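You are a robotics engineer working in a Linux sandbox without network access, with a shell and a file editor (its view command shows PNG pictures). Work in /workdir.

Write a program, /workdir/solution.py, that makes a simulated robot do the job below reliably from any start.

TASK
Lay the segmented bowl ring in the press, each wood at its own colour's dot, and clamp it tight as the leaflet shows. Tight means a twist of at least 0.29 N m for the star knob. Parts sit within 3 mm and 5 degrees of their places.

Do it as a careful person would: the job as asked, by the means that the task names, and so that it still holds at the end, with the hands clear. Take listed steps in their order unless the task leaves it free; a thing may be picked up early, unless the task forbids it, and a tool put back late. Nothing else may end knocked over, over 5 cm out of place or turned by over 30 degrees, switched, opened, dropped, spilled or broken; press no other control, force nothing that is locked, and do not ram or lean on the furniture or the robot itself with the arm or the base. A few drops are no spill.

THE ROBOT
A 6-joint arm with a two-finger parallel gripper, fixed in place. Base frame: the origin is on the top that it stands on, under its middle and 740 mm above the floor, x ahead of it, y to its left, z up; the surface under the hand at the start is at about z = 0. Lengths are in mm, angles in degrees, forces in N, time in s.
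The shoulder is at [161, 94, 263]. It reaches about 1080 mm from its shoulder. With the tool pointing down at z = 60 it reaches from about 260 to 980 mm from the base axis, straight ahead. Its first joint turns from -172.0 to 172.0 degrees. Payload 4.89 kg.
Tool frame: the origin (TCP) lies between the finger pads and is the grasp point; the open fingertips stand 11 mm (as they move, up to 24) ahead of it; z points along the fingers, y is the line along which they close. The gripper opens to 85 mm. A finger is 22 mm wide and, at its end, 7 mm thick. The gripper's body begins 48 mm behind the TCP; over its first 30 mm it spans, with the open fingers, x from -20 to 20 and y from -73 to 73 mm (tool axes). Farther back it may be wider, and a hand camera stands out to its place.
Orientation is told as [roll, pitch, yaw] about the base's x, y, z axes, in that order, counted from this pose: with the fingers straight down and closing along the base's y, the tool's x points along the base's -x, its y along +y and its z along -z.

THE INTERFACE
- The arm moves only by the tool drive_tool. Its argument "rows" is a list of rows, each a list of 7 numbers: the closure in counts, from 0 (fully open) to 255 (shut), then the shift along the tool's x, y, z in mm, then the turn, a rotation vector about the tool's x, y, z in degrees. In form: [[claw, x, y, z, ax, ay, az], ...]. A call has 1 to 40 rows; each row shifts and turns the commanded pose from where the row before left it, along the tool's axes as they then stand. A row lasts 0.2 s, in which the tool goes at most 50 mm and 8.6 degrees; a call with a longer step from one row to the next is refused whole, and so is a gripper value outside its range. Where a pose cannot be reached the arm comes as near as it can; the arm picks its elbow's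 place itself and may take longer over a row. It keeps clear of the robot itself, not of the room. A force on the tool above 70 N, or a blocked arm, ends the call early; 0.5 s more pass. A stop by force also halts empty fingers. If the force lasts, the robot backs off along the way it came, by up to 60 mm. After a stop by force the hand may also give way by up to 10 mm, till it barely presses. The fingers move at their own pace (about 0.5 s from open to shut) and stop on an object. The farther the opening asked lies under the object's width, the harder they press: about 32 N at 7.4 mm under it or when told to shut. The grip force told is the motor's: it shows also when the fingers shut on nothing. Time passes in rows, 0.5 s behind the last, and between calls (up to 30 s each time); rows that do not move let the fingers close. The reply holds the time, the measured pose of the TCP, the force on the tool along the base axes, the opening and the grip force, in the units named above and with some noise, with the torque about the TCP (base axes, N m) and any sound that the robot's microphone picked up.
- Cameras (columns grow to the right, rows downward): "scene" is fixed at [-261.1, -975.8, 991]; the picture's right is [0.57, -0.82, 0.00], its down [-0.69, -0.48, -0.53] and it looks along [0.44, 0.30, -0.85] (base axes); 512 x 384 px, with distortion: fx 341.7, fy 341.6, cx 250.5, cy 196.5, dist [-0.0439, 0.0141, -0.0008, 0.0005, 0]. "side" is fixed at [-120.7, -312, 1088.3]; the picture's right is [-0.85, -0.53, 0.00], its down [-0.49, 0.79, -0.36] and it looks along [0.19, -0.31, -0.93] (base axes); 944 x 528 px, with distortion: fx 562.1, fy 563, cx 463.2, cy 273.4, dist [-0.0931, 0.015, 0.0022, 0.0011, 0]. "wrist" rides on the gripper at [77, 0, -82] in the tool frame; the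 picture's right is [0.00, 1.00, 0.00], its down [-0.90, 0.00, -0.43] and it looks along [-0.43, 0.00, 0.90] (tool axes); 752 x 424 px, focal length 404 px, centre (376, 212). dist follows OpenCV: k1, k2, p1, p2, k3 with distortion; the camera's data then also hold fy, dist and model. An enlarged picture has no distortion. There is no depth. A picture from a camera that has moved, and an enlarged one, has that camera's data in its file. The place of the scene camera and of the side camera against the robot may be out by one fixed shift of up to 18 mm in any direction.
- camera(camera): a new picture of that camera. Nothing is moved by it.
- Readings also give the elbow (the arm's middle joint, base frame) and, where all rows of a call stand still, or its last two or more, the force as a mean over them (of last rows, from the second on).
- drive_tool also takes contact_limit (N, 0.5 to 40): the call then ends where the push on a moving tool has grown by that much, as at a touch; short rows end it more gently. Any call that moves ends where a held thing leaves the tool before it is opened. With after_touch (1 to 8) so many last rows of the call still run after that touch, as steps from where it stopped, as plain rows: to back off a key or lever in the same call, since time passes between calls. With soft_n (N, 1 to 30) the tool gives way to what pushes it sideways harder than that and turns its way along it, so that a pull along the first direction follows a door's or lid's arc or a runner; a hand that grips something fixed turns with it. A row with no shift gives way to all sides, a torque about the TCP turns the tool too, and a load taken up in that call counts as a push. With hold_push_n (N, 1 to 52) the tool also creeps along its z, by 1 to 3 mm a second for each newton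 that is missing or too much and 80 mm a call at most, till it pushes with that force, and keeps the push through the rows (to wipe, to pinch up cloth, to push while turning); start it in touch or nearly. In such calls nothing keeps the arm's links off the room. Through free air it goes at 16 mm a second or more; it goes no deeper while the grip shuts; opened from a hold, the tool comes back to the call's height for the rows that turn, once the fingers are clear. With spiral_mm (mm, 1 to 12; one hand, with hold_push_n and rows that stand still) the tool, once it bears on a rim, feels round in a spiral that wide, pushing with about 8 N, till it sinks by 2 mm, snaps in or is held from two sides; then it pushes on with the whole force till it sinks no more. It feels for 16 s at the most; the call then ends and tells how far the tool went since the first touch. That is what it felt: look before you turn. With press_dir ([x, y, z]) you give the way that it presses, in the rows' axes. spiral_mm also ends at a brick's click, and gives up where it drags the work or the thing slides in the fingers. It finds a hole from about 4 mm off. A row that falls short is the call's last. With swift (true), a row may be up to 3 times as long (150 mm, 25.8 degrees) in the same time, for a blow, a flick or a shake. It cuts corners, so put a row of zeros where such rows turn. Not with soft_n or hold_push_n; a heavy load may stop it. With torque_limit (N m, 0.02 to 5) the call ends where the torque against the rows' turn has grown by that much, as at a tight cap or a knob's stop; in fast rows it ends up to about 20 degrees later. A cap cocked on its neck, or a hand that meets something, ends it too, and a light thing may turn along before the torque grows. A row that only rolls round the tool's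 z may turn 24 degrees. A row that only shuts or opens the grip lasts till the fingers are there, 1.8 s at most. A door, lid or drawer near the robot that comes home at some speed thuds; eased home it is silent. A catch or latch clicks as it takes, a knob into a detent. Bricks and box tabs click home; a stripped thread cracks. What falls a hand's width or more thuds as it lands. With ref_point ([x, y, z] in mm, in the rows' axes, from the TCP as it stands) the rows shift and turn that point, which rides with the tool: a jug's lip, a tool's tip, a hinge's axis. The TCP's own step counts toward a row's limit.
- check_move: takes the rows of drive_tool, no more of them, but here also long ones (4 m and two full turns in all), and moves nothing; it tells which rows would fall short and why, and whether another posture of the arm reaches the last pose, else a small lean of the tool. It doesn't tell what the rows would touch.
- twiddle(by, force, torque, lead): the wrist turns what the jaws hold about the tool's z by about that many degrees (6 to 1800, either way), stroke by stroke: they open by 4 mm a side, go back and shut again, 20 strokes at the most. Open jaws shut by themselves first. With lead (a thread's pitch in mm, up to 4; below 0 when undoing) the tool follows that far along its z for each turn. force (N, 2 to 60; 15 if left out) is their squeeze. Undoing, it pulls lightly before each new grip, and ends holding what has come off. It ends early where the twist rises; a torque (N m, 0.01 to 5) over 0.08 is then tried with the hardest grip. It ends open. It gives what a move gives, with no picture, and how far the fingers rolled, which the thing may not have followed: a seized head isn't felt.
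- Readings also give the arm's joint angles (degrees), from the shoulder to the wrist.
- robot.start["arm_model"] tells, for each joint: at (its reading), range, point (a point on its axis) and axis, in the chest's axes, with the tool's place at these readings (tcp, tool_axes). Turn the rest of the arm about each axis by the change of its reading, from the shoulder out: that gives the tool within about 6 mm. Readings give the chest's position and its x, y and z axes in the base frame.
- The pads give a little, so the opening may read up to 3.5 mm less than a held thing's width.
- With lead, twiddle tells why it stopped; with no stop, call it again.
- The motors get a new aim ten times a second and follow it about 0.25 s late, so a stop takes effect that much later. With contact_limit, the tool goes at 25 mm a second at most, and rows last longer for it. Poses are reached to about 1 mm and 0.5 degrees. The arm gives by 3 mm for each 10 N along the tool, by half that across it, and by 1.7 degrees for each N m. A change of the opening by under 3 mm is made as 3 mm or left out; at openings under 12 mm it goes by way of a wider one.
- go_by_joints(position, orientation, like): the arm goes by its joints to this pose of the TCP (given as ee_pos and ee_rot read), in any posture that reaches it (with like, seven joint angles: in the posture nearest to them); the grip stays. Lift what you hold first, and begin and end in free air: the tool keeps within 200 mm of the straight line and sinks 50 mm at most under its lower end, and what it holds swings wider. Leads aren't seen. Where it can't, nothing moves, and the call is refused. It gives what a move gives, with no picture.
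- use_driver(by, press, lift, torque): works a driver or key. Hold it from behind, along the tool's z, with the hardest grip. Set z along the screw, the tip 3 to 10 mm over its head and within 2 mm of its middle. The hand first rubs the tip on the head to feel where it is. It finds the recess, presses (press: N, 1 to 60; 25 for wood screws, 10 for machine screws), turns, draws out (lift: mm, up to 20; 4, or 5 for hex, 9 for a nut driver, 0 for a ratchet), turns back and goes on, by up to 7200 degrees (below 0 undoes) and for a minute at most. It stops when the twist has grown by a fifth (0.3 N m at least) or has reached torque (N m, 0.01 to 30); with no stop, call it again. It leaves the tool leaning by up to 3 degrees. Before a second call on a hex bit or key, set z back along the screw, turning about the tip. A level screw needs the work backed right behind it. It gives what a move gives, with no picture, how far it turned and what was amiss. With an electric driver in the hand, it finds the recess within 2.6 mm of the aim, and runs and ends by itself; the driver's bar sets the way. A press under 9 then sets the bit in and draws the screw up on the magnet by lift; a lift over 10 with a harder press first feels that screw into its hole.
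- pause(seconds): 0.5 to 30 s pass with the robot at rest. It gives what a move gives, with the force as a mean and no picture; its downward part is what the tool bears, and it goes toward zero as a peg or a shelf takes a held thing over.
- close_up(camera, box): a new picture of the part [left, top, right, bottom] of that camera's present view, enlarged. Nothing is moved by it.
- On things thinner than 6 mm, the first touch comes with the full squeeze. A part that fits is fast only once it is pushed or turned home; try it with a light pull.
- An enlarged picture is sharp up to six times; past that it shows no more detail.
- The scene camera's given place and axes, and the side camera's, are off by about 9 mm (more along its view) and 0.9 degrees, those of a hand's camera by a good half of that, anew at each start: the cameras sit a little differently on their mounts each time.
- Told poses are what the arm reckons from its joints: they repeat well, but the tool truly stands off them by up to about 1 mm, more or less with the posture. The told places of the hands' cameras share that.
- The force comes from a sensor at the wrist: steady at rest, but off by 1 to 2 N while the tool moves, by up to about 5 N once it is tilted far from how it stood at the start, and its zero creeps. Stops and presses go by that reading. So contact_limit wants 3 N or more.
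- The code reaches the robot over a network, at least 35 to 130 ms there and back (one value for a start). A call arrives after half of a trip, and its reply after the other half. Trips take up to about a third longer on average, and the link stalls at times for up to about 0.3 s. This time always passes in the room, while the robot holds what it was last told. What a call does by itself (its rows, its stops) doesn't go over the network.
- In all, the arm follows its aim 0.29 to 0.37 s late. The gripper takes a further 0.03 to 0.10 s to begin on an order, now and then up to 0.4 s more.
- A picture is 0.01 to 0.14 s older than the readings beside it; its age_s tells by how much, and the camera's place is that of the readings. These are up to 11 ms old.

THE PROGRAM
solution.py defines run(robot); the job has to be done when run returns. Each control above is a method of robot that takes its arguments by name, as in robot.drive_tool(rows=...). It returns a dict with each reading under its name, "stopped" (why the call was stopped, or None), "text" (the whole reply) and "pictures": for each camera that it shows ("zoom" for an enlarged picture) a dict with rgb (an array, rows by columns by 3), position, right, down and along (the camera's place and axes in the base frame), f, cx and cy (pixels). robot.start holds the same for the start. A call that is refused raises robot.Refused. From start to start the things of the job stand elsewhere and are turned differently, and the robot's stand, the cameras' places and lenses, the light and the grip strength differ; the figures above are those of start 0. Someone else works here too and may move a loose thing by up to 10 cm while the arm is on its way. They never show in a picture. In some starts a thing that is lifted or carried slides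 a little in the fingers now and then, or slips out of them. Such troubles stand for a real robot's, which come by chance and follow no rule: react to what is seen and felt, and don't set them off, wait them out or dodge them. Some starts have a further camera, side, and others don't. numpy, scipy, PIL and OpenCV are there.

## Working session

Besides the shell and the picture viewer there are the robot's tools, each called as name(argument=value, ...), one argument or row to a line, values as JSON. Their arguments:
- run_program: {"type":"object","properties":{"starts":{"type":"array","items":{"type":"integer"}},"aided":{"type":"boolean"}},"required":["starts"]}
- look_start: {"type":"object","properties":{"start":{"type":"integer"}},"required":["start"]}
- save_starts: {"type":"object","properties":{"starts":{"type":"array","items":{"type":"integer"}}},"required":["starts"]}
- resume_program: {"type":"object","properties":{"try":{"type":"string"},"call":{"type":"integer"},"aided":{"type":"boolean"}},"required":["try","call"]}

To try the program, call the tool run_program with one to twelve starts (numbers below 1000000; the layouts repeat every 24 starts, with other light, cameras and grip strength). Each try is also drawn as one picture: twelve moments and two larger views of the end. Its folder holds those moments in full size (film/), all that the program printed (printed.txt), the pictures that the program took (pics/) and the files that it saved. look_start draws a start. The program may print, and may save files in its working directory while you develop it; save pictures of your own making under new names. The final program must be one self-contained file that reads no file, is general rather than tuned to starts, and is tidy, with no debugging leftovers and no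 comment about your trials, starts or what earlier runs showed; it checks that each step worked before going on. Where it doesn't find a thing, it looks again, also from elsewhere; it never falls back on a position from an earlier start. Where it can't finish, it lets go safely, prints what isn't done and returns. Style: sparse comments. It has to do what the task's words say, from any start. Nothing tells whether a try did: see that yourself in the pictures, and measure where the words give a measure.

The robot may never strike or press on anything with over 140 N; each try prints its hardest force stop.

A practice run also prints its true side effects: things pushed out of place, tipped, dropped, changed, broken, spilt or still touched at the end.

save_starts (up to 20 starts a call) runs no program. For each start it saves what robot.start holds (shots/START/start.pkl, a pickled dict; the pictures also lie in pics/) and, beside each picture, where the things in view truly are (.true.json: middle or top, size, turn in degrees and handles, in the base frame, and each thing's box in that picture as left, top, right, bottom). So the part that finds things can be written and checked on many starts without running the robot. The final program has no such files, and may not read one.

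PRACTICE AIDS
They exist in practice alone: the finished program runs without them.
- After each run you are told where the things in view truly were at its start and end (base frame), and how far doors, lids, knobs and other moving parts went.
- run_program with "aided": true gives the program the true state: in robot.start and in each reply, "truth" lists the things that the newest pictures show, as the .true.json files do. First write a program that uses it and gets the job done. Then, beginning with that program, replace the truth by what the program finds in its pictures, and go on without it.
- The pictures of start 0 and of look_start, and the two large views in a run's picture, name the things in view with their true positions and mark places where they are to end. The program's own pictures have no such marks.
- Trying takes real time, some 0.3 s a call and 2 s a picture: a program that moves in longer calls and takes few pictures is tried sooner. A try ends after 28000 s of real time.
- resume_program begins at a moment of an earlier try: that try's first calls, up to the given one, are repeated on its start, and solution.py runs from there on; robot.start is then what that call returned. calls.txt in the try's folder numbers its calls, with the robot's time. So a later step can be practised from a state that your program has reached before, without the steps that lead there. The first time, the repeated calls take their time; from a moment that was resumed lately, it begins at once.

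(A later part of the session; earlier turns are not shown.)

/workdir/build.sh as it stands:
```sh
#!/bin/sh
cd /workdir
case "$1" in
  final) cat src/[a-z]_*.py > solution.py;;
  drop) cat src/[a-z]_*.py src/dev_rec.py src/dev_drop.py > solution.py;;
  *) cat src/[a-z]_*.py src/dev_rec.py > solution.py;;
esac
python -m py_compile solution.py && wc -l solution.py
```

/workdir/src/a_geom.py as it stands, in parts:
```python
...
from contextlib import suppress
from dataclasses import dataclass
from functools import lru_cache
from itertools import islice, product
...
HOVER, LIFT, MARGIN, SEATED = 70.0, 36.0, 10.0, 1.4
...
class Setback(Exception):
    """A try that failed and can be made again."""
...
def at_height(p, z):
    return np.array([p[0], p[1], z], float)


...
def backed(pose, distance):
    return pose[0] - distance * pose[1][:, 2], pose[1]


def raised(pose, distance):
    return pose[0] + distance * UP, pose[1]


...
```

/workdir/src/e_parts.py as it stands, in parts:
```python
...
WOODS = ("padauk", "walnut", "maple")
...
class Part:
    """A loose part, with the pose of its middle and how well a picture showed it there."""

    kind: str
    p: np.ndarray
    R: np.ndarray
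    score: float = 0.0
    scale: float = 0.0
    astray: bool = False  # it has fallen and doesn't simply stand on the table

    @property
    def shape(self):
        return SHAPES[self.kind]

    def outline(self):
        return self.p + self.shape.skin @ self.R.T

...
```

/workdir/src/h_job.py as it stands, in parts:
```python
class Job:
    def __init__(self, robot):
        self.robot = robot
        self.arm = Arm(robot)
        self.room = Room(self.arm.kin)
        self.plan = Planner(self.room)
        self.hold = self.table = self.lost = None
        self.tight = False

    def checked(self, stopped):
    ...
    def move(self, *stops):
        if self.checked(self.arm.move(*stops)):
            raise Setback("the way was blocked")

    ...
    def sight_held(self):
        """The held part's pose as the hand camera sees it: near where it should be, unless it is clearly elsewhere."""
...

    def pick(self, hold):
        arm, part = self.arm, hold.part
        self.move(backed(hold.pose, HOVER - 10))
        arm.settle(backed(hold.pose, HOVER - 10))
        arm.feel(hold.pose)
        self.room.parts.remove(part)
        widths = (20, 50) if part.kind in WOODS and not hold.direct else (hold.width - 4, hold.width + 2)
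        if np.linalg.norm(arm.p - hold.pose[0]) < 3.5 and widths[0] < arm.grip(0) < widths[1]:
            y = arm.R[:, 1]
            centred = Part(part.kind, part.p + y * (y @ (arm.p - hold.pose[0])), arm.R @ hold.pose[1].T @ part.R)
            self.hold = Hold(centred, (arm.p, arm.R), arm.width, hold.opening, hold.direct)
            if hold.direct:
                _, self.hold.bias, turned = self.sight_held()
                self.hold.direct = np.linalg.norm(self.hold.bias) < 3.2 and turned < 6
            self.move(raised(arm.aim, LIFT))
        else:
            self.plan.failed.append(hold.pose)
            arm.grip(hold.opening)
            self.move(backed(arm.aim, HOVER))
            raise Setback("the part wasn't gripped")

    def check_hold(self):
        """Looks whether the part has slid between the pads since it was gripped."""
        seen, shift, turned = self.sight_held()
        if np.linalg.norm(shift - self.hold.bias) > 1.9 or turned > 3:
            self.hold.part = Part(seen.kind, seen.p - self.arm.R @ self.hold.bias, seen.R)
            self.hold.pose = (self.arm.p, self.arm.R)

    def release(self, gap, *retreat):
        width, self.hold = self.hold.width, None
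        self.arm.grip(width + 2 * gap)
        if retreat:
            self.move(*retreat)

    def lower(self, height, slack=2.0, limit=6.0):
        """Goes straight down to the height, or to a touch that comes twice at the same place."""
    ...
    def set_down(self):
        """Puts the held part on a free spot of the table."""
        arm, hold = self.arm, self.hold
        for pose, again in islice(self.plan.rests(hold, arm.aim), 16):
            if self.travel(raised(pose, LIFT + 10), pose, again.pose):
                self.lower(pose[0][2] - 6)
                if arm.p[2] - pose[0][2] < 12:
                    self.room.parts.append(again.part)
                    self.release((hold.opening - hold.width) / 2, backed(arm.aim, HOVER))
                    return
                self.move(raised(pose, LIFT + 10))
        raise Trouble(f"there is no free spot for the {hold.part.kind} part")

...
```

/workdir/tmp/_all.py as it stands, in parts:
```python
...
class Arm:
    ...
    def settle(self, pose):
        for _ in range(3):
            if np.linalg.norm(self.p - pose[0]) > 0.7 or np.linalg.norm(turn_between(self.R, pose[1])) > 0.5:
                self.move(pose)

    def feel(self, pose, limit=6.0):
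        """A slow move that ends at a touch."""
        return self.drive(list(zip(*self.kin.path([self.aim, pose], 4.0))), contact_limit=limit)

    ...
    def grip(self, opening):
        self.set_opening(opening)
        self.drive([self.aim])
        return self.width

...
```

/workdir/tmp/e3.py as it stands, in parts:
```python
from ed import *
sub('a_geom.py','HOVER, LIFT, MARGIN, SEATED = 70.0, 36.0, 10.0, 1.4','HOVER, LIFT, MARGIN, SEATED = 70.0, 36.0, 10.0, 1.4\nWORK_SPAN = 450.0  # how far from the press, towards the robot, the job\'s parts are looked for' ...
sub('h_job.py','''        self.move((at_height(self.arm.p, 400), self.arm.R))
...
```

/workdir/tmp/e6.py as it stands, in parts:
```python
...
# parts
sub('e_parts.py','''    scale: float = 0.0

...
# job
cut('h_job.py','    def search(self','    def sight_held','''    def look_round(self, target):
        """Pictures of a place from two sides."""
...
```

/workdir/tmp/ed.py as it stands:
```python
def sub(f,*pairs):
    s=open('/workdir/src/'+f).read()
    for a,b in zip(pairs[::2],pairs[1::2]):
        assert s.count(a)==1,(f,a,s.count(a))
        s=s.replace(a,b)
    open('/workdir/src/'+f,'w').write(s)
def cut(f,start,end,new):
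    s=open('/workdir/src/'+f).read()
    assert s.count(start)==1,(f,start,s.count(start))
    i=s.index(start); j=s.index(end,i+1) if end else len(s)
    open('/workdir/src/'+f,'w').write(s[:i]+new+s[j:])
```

```bash
cd /workdir; awk '/DROP.*knob/{f=1} f' runs/023_start49/log.txt | grep -v "\] look" | cut -c1-230 | head -42; echo; awk '/DROP/{n++} n>=5' runs/023_start57/log.txt | grep -v "\] look\|fit sight\|notice ->\|ring.* 0\.[5-7]" | tail -48 | cut -c1-200
```

```text
[405 594s] DROP near knob [ 199.8 -420.4  141.4]
[407 596s] insert raised Setback('the part slipped out')
[413 605s] notice_fallen -> knob[  96.5 -415.5   12. ] y18 s0.71 true-est [ 0.5 -0.5  0. ] yaw -90 tilt 180
[413 605s] notice -> [knob[ 100.1 -419.1   12. ] y18 s0.64] 
[413 605s] notice -> [knob[ 101.4 -413.3   12. ] y18 s0.64] 
[413 605s] search knob -> None 
[416 621s] notice -> [knob[ 101.6 -413.1   12. ] y18 s0.59] 
[416 621s] approach knob -> Hold(knob[ 101.6 -413.1   12. ] y18 s0.59 tcp[ 101.6 -413.1   26.7] lean0 w50/66 direct=True) true-est [-4.6 -2.9  0. ] yaw -90 tilt 180
[420 628s] feel [ 101.6 -413.1   26.7] -> None at [ 101.6 -412.9   26.8] F[-0.3 -0.6  0.4]
[422 630s]    fit sight_held 0.43 shift [-2.3 -0.   4.2] turn [0. 0. 0.] true-est [-2.  -2.3  4.2] yaw -90 tilt 180
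[422 630s]    fit sight_held 0.65 shift [-5.1 -0.   9.2] turn [-0.  -0.8  0. ] true-est [-0.1 -0.1  9.3] yaw -90 tilt 180
[423 632s] pick -> None width 50.0
[426 634s] DROP way knob [ 100.1 -399.8   72.3]
[428 636s] set_down raised Setback('the part slipped out')
[434 647s] notice_fallen -> knob[  97.5 -411.    12. ] y24 s0.69 true-est [ 0.5 -0.   0. ] yaw -91 tilt 180
[434 647s] notice -> [knob[  96.2 -413.9   12. ] y23 s0.65] 
[434 647s] notice -> [knob[ 100.9 -408.1   12. ] y24 s0.63] 
[434 647s] search knob -> None 
[437 662s] notice -> [knob[ 101.9 -407.6   12. ] y23 s0.56] 
[437 662s] approach knob -> Hold(knob[ 101.9 -407.6   12. ] y23 s0.56 tcp[ 101.9 -407.6   26.7] lean0 w50/66 direct=True) true-est [-3.9 -3.4  0. ] yaw -90 tilt 180
[439 667s] feel [ 101.9 -407.6   26.7] -> None at [ 101.8 -408.4   26.2] F[-0.6 -0.5  1.2]
[441 669s]    fit sight_held 0.40 shift [-1.2 -0.   1.4] turn [0. 0. 0.] true-est [-2.5 -3.2  1.4] yaw -90 tilt 180
[441 669s]    fit sight_held 0.65 shift [-6.5  0.  10.4] turn [-0.  -1.9 -0. ] true-est [ 0.7  1.1 10.3] yaw -90 tilt 180
[442 670s] pick -> None width 50.0
[445 675s] feel [  99.4 -401.    20.4] 6.0 -> stopped at [  99.2 -401.5   26.2] F[ 0.1 -0.6  2.2]
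[446 676s] feel [  99.2 -401.5   20.4] 6.0 -> stopped at [  99.2 -401.4   26.2] F[ 0.5 -1.   1.9]
[448 678s] set_down -> None 
[451 680s] notice -> [knob[ 100.7 -400.7   12. ] y31 s0.56] 
[451 680s] approach knob -> Hold(knob[ 100.7 -400.7   12. ] y31 s0.56 tcp[ 100.7 -400.7   26.7] lean0 w50/66 direct=True) true-est [-3.7 -4.3  0. ] yaw -91 tilt 180
[456 688s] feel [ 100.7 -400.7   26.7] -> None at [ 100.8 -401.    26.6] F[ 0.5 -0.2  0.8]
[458 690s]    fit sight_held 0.40 shift [1.9 0.  2.6] turn [0. 0. 0.] true-est [-3.7 -6.9  2.6] yaw -90 tilt 180
[458 690s]    fit sight_held 0.64 shift [-6.3  0.   9.4] turn [-0.  -0.8  0. ] true-est [0.4 0.2 9.4] yaw -90 tilt 180
[459 692s] pick -> None width 50.0
[462 696s] feel [  99.9 -400.    20.6] 6.0 -> stopped at [  99.6 -400.2   26.4] F[-0.8 -0.2  1.5]
[463 698s] feel [  99.6 -400.2   20.6] 6.0 -> stopped at [  99.6 -400.1   26.4] F[-0.8  0.3  1.5]
[465 700s] set_down -> None 
[468 701s] notice -> [knob[ 100.2 -400.6   12. ] y31 s0.57] 
[468 701s] approach knob -> Hold(knob[ 100.2 -400.6   12. ] y31 s0.57 tcp[ 100.2 -400.6   26.7] lean0 w50/66 direct=True) true-est [-3.2 -4.4  0. ] yaw -91 tilt 180
[470 707s] feel [ 100.2 -400.6   26.7] -> None at [ 100.6 -401.    26.3] F[0.1 0.2 2.1]
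[472 708s]    fit sight_held 0.41 shift [-2.5  0.   3. ] turn [0. 0. 0.] true-est [-1.5 -3.   3. ] yaw -90 tilt 180
[472 708s]    fit sight_held 0.64 shift [-6.1  0.   9.4] turn [ 0.  -0.8  0. ] true-est [0.3 0.2 9.4] yaw -90 tilt 180
[473 710s] pick -> None width 50.0

[477 853s] seat 49.39960186871451 10 -> 1.9003981312854847 at [ 557.8 -223.4   51.3]
[482 859s] feel [ 559.  -224.    58.7] 10.0 -> stopped at [ 558.7 -224.2   63.9] F[-0.3 -0.8  0.9]
[483 860s] feel [ 558.7 -224.2   58.7] 10.0 -> stopped at [ 558.6 -224.2   63.9] F[ 0.  -0.5  0.9]
[484 862s] tamp [ 559.  -224.1   40. ] -> True 
[484 862s] insert -> None 
[490 874s]    ring maple 0.32 [-0.6 -3.5  0.8]
[493 879s] feel [ 610.1 -275.8   58.7] 10.0 -> stopped at [ 610.  -275.9   72.9] F[-0.5 -0.5  0.4]
[494 880s] feel [ 610.  -275.9   58.7] 10.0 -> stopped at [ 610.  -275.9   72.9] F[-0.3 -0.6  0.6]
[495 882s] tamp [ 610.2 -275.7   40. ] -> False 
[501 893s] notice_fallen -> maple[ 609.2 -282.3   34.4] y-106 s0.68 TILT61 true-est [-0.2  0.3 -1.4] yaw 1 tilt 120
[501 893s] search maple -> None 
[503 916s] approach maple -> Hold(maple[ 609.2 -282.3   34.4] y-106 s0.68 TILT61 tcp[ 606.1 -293.4   55.3] lean29 w22/38 direct=False) true-est [-0.2  0.3 -1.4] yaw 1 tilt 120
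[505 921s] feel [ 606.1 -293.4   55.3] -> None at [ 606.3 -294.    55. ] F[-0.6 -1.8  0.3]
[507 923s] pick -> None width 22.0
[510 929s] feel [ 729.6 -385.3   30.2] 6.0 -> stopped at [ 730.1 -385.6   37.1] F[-0.2 -1.   0.8]
[511 930s] feel [ 730.1 -385.6   30.2] 6.0 -> stopped at [ 730.2 -385.7   37.1] F[-0.2 -0.9  1.1]
[513 933s] set_down -> None 
[516 934s] approach maple -> Hold(maple[ 734. -385.   11.] y-90 s0.47 tcp[ 734.  -385.    31.8] lean0 w24/40 direct=True) true-est [-4. -0.  1.] yaw 175 tilt 90
[518 939s] feel [ 734.  -385.    31.8] -> None at [ 734.5 -385.1   31.8] F[-0.4 -0.2  0.3]
[521 942s] pick -> None width 22.0
[524 946s] feel [ 729.8 -385.4   25.8] 6.0 -> stopped at [ 730.1 -385.4   31.8] F[-0.6 -0.6  0.7]
[525 948s] feel [ 730.1 -385.4   25.8] 6.0 -> stopped at [ 730.2 -385.4   31.8] F[-0.1 -1.1  1.1]
[527 950s] set_down -> None 
[530 951s] approach maple -> Hold(maple[ 730.5 -384.8   11. ] y-91 s0.45 tcp[ 730.5 -384.8   31.8] lean0 w24/40 direct=True) true-est [-4.5 -0.2  1. ] yaw 165 tilt 90
[533 958s] feel [ 730.5 -384.8   31.8] -> None at [ 730.7 -385.3   31.9] F[-0.6 -0.5  0.1]
[536 960s] pick -> None width 22.0
[542 966s] feel [ 617.  -286.    48.2] 6.0 -> stopped at [ 616.3 -286.8   59. ] F[-2.5 -0.8  0.1]
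[543 968s] feel [ 616.3 -286.8   48.2] 6.0 -> stopped at [ 616.  -286.2   57.5] F[-4.3 -1.3  0.3]
[544 969s] feel [ 616.  -286.2   48.2] 6.0 -> stopped at [ 615.8 -286.4   56. ] F[-4.5 -1.  -0.1]
[545 970s] feel [ 615.8 -286.4   48.2] 6.0 -> stopped at [ 615.6 -286.3   54.8] F[-5.2 -1.   1.3]
[546 971s] feel [ 615.6 -286.3   48.2] 6.0 -> stopped at [ 615.6 -286.3   54.8] F[-5.  -1.1  1. ]
[547 972s] feel [ 615.6 -286.3   37.2] 6.0 -> stopped at [ 615.6 -286.3   54.8] F[-5.2 -0.9  1.4]
[547 972s] seat 40.1800018803545 10 -> 14.619998119645494 at [ 615.6 -286.3   54.8]
[551 976s] feel [ 616.2 -289.5   48.2] 6.0 -> stopped at [ 615.4 -289.5   54.9] F[-1.6 -0.1  0.4]
[552 978s] feel [ 615.4 -289.5   48.2] 6.0 -> stopped at [ 615.4 -289.6   54.9] F[-1.7 -0.2  0.4]
[553 978s] feel [ 615.4 -289.6   37.2] 6.0 -> stopped at [ 615.4 -289.7   54.9] F[-1.7 -0.2  0.4]
[553 978s] seat 40.1800018803545 10 -> 14.719998119645496 at [ 615.4 -289.7   54.9]
[558 984s] feel [ 617.8 -294.1   46.2] 6.0 -> stopped at [ 616.5 -294.6   57.7] F[-3.  -0.6  0.1]
[559 985s] feel [ 616.5 -294.6   46.2] 6.0 -> stopped at [ 616.3 -294.8   56.2] F[-3.6 -1.  -0.6]
[560 986s] feel [ 616.3 -294.8   46.2] 6.0 -> stopped at [ 616.2 -295.    55.4] F[-4.  -0.8  0. ]
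[561 987s] feel [ 616.2 -295.    35.2] 6.0 -> stopped at [ 616.2 -295.2   54.9] F[-5.2 -0.9  0.8]
[561 987s] seat 38.20692797760208 10 -> 16.69307202239792 at [ 616.2 -295.2   54.9]
[562 988s] insert raised Setback("the part doesn't go in")
[562 988s] set_down raised Trouble('there is no free spot for the maple part')
[562 988s] set_down raised Trouble('there is no free spot for the maple part')
[563 992s] feel [ 617.5 -293.8    0. ] 6.0 -> stopped at [ 616.6 -294.    57. ] F[-3.7 -0.9 -0.2]
[564 993s] feel [ 616.6 -294.     0. ] 6.0 -> stopped at [ 616.2 -294.5   55.5] F[-3.7 -0.9 -0.3]
[565 994s] feel [ 616.2 -294.5    0. ] 6.0 -> stopped at [ 616.1 -294.5   54.9] F[-4.8 -0.8  1.2]
```

```bash
cd /workdir; grep -n "DROP\|notice_fallen\|tamp\|raised\|ring.* 0\.[0-4]" runs/023_start57/log.txt | cut -c1-170 | head -32; grep -h "pick -> " runs/02[0-3]_*/log.txt | awk '{print $NF}' | sort -n | uniq -c | tr '\n' ';'; echo; grep -h "notice_fallen" runs/02[1-3]*/log.txt | cut -d' ' -f5- | sed 's/\[[^]]*\] y[-0-9]*//' | sort | cut -c1-80 | paste - - 
```

```text
25:[43 74s] DROP way padauk [ 697.6 -295.9   77.1]
26:[45 76s] insert raised Setback('the part slipped out')
29:[51 87s] notice_fallen -> padauk[ 679.9 -367.2   19.7] y23 s0.74 TILT90 true-est [ 0.1  0.2 -0.7] yaw 1 tilt 90
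112:[146 237s] insert raised Setback('the part slipped out')
115:[152 247s] notice_fallen -> walnut[ 649.5 -496.8   11. ] y-109 s0.73 true-est [-0.5  0.8  0. ] yaw -0 tilt 0
173:[215 350s] DROP slot maple [ 607.7 -283.4   67.8]
175:[217 353s] insert raised Setback('the part slipped out')
178:[223 363s] notice_fallen -> maple[ 610.  -278.7   34.8] y-107 s0.55 TILT31 true-est [ 0.   2.7 -3.8] yaw 3 tilt 13
185:[230 393s] pick raised Setback("the part wasn't gripped")
188:[236 405s] notice_fallen -> maple[ 608.4 -277.8   34.4] y-105 s0.58 true-est [-0.4  2.8 -5.4] yaw 0 tilt 0
195:[245 437s] DROP way maple [ 644.6 -442.9   79.7]
196:[247 439s] set_down raised Setback('the part slipped out')
199:[253 449s] notice_fallen -> maple[ 652.5 -456.1   11. ] y-127 s0.66 true-est [0.5 0.1 0. ] yaw -0 tilt 0
223:[280 505s] tamp [ 699.7 -187.    40. ] -> True 
233:[291 520s] DROP near maple [ 610.5 -275.7   84.5]
234:[293 522s] insert raised Setback('the part slipped out')
237:[299 532s] notice_fallen -> maple[ 592.3 -419.6   11. ] y-95 s0.55 true-est [1.7 0.6 0. ] yaw -2 tilt 0
243:[305 562s]    ring padauk 0.73 [ 1.8 -0.2  0.2]
244:[305 562s]    ring padauk 0.75 [-0.   0.3  0.5]
249:[305 562s]    ring maple 0.60 [0.4 0.3 0.6]
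258:[316 578s] DROP way maple [ 610.3 -275.8   83.8]
259:[318 580s] insert raised Setback('the part slipped out')
262:[324 590s] notice_fallen -> maple[ 715.2 -373.7   13.8] y58 s0.44 TILT10 true-est [ 0.8 -0.3 -1.8] yaw -121 tilt 90
315:[384 701s] tamp [ 680.6 -257.2   40. ] -> True 
325:[395 717s] DROP way maple [ 832.5 -194.3   82.7]
326:[397 719s] insert raised Setback('the part slipped out')
329:[403 729s] notice_fallen -> maple[ 869.7 -206.5   11. ] y83 s0.71 true-est [0.3 0.5 0. ] yaw 0 tilt 0
397:[484 862s] tamp [ 559.  -224.1   40. ] -> True 
401:[490 874s]    ring padauk 0.73 [ 0.8 -1.   0.1]
403:[490 874s]    ring padauk 0.62 [ 0.1 -0.2  1.9]
406:[490 874s]    ring walnut 0.67 [ 0.1  1.1 -0.5]
408:[490 874s]    ring maple 0.32 [-0.6 -3.5  0.8]
      4 22.0;      1 22.4;    119 23.9;    172 24.0;     79 24.1;      4 24.4;      1 24.8;      2 32.8;      1 32.9;      1 33.1;      4 33.2;      1 33.4;      1 33.5;      1 33.7;      3 33.9;      4 34.0;      2 34.1;      1 37.3;      1 38.7;      2 39.6;      1 40.5;      1 42.8;      1 43.2;      5 43.5;      7 43.6;      4 43.7;      1 44.4;      1 44.8;      2 44.9;      1 45.0;      1 45.1;      5 45.2;      1 45.3;      2 45.5;      6 45.6;      1 45.9;      3 46.0;      2 46.1;      1 48.0;      1 48.3;     11 48.4;      6 49.9;     13 50.0;      1 50.1;      3 50.2;
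None None	disc s0.70 true-est [ 0.5  0.  -0.9] yaw -149 tilt 0
disc s0.71 true-est [ 0.8  0.1 -0.7] yaw 123 tilt 0	knob s0.69 true-est [ 0.5 -0.   0. ] yaw -91 tilt 180
knob s0.71 true-est [ 0.5 -0.5  0. ] yaw -90 tilt 180	knob s0.74 true-est [-0.4 -0.3  0. ] yaw 91 tilt 0
maple s0.44 TILT10 true-est [ 0.8 -0.3 -1.8] yaw -121 tilt 90	maple s0.55 TILT31 true-est [ 0.   2.7 -3.8] yaw 3 tilt 13
maple s0.55 true-est [1.7 0.6 0. ] yaw -2 tilt 0	maple s0.57 true-est [ 1.3  3.1 -5.9] yaw -1 tilt 0
maple s0.58 TILT13 true-est [ 0.4  0.6 -1.2] yaw -1 tilt 12	maple s0.58 true-est [-0.4  2.8 -5.4] yaw 0 tilt 0
maple s0.59 TILT13 true-est [ 0.3 -0.1 -2. ] yaw 0 tilt 14	maple s0.59 TILT89 true-est [-0.1 -1.4 -0.9] yaw 36 tilt 90
maple s0.61 true-est [-0.1  0.4  0. ] yaw -0 tilt 0	maple s0.62 true-est [-0.3 -0.   0. ] yaw -1 tilt 0
maple s0.63 true-est [ 0.5  0.4 -1.6] yaw 0 tilt 0	maple s0.64 TILT15 true-est [ 0.2  0.  -1.3] yaw -0 tilt 18
maple s0.65 true-est [ 0.5 -0.6  0. ] yaw -0 tilt 0	maple s0.66 true-est [ 0.  -0.1  0. ] yaw 0 tilt 0
maple s0.66 true-est [0.5 0.1 0. ] yaw -0 tilt 0	maple s0.67 true-est [ 0.2 -0.4  0. ] yaw -0 tilt 0
maple s0.67 true-est [-0.5 -0.4 -1.5] yaw -0 tilt 180	maple s0.68 TILT61 true-est [-0.2  0.3 -1.4] yaw 1 tilt 120
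maple s0.68 TILT89 true-est [ 0.7  0.5 -1. ] yaw 90 tilt 90	maple s0.68 true-est [ 0.4 -0.5  0. ] yaw 0 tilt 0
maple s0.68 true-est [0.9 0.6 0. ] yaw -0 tilt 0	maple s0.69 TILT35 true-est [ 0.6  0.2 -1.2] yaw -1 tilt 144
maple s0.71 true-est [0.3 0.5 0. ] yaw 0 tilt 0	padauk s0.66 TILT89 true-est [-0.9  0.1 -0.6] yaw -46 tilt 90
padauk s0.66 TILT90 true-est [ 0.4  0.5 -1.5] yaw 45 tilt 90	padauk s0.70 TILT90 true-est [-0.2 -0.8 -1.4] yaw 142 tilt 90
padauk s0.71 TILT90 true-est [ 0.1  0.3 -1.2] yaw 130 tilt 90	padauk s0.71 true-est [-0.8 -0.5  0.3] yaw -0 tilt 0
padauk s0.72 true-est [ 0.8 -0.2  0. ] yaw -1 tilt 0	padauk s0.72 true-est [-0.4  0.8 -0.3] yaw 0 tilt 5
padauk s0.72 true-est [0.3 0.7 0. ] yaw 0 tilt 180	padauk s0.73 true-est [-0.5  0.3  0. ] yaw 0 tilt 0
padauk s0.74 TILT90 true-est [ 0.1  0.2 -0.7] yaw 1 tilt 90	padauk s0.74 true-est [ 1.1 -0.2  0. ] yaw -0 tilt 0
padauk s0.74 true-est [-1.6  0.4  0. ] yaw -0 tilt 180	padauk s0.74 true-est [1.  0.3 0. ] yaw 0 tilt 0
padauk s0.75 true-est [-0.6  0.4  0. ] yaw -1 tilt 0	padauk s0.76 TILT20 true-est [ 0.5  0.3 -0.8] yaw -1 tilt 19
padauk s0.77 true-est [ 0.   0.6 -1.4] yaw 0 tilt 0	padauk s0.77 true-est [ 0.8 -0.1  0. ] yaw -0 tilt 0
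walnut s0.58 TILT36 true-est [-0.7 -0.6  1.8] yaw -1 tilt 36	walnut s0.58 TILT49 true-est [-1.  -0.6  1.7] yaw 1 tilt 47
walnut s0.58 true-est [-0.7  1.5  0.6] yaw -1 tilt 0	walnut s0.60 TILT33 true-est [-0.6 -0.4  1.2] yaw -0 tilt 32
walnut s0.60 TILT89 true-est [-0.2 -0.4 -0.7] yaw 132 tilt 90	walnut s0.60 true-est [-1.1 -0.3  0.1] yaw 1 tilt 0
walnut s0.61 true-est [-1.7 -0.3  0. ] yaw 1 tilt 0	walnut s0.62 TILT21 true-est [ 0.  -0.1 -0.5] yaw 1 tilt 159
walnut s0.62 true-est [-0.   0.4  0. ] yaw -1 tilt 0	walnut s0.64 TILT48 true-est [-1.3 -0.2  0.2] yaw -0 tilt 48
walnut s0.65 TILT87 true-est [-0.9  1.4  0.6] yaw 155 tilt 90	walnut s0.65 true-est [ 0.5 -0.2  0. ] yaw -0 tilt 180
walnut s0.68 true-est [0.3 0.5 0. ] yaw 0 tilt 0	walnut s0.73 true-est [ 0.2  0.6 -0.5] yaw -0 tilt 180
walnut s0.73 true-est [-0.5  0.8  0. ] yaw -0 tilt 0	
```

```bash
cd /workdir/tmp; python - <<'E'
from ed import *
sub('a_geom.py', "from dataclasses import dataclass\n", "from dataclasses import dataclass, replace\n")
sub('e_parts.py', "# it has fallen and doesn't simply stand on the table", "# it has fallen or slid, and may lie anyhow")
cut('h_job.py', "    def pick(self, hold):", "    def release(self", '''    def pick(self, hold):
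        arm, part = self.arm, hold.part
        self.move(backed(hold.pose, HOVER - 10))
        arm.settle(backed(hold.pose, HOVER - 10))
        arm.feel(hold.pose)
        self.room.parts.remove(part)
        widths = (19, 50) if part.kind in WOODS and not hold.direct else (hold.width - 4, hold.width + 2)
        if np.linalg.norm(arm.p - hold.pose[0]) > 3.5 or not widths[0] < arm.grip(0) < widths[1]:
            self.plan.failed.append(hold.pose)
            arm.grip(hold.opening)
            self.move(backed(arm.aim, HOVER))
            raise Setback("the part wasn't gripped")
        y = arm.R[:, 1]
        centred = replace(part, p=part.p + y * (y @ (arm.p - hold.pose[0])), R=arm.R @ hold.pose[1].T @ part.R)
        self.hold = replace(hold, part=centred, pose=(arm.p, arm.R), width=arm.width)
        if hold.direct:
            _, self.hold.bias, turned = self.sight_held()
            usual = self.widths.setdefault(part.shape, [])
            usual.append(arm.width)
            odd_width = part.kind in WOODS and abs(arm.width - np.median(usual)) > 0.9
            centred.astray = bool(odd_width or np.linalg.norm(self.hold.bias) > 3.2 or turned > 6)
            self.hold.direct = not centred.astray
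        self.move(raised(arm.aim, LIFT))

    def check_hold(self):
        """Looks whether the part has slid between the pads since it was gripped."""
        seen, shift, turned = self.sight_held()
        slid = np.linalg.norm(shift - self.hold.bias)
        if slid > 8 or turned > 15:
            raise Setback("the part has slid too far in the fingers")
        if slid > 1.9 or turned > 3:
            self.hold.part = Part(seen.kind, seen.p - self.arm.R @ self.hold.bias, seen.R)
            self.hold.pose = (self.arm.p, self.arm.R)

''')
sub('h_job.py', """            usual = self.widths.setdefault(part.shape, [])
            usual.append(arm.width)
            odd_width = part.kind in WOODS and abs(arm.width - np.median(usual)) > 0.9
""", """            self.widths += [arm.width] * (part.kind in WOODS)
            odd_width = part.kind in WOODS and abs(arm.width - np.median(self.widths)) > 0.9
""", "        self.tight = False\n", "        self.widths, self.tight = [], False\n",
"""                    self.room.parts.append(again.part)
""", """                    self.lost = at_height(again.part.p, 0)
                    if not (hold.part.astray or hold.direct):
                        self.room.parts.append(again.part)
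""", '''"""Puts the held part on a free spot of the table."""''', '''"""Puts the held part on a free spot of the table; after a mishap it has to be found there anew."""''')
E
cd ..; ./build.sh
```

```text
1577 solution.py
```

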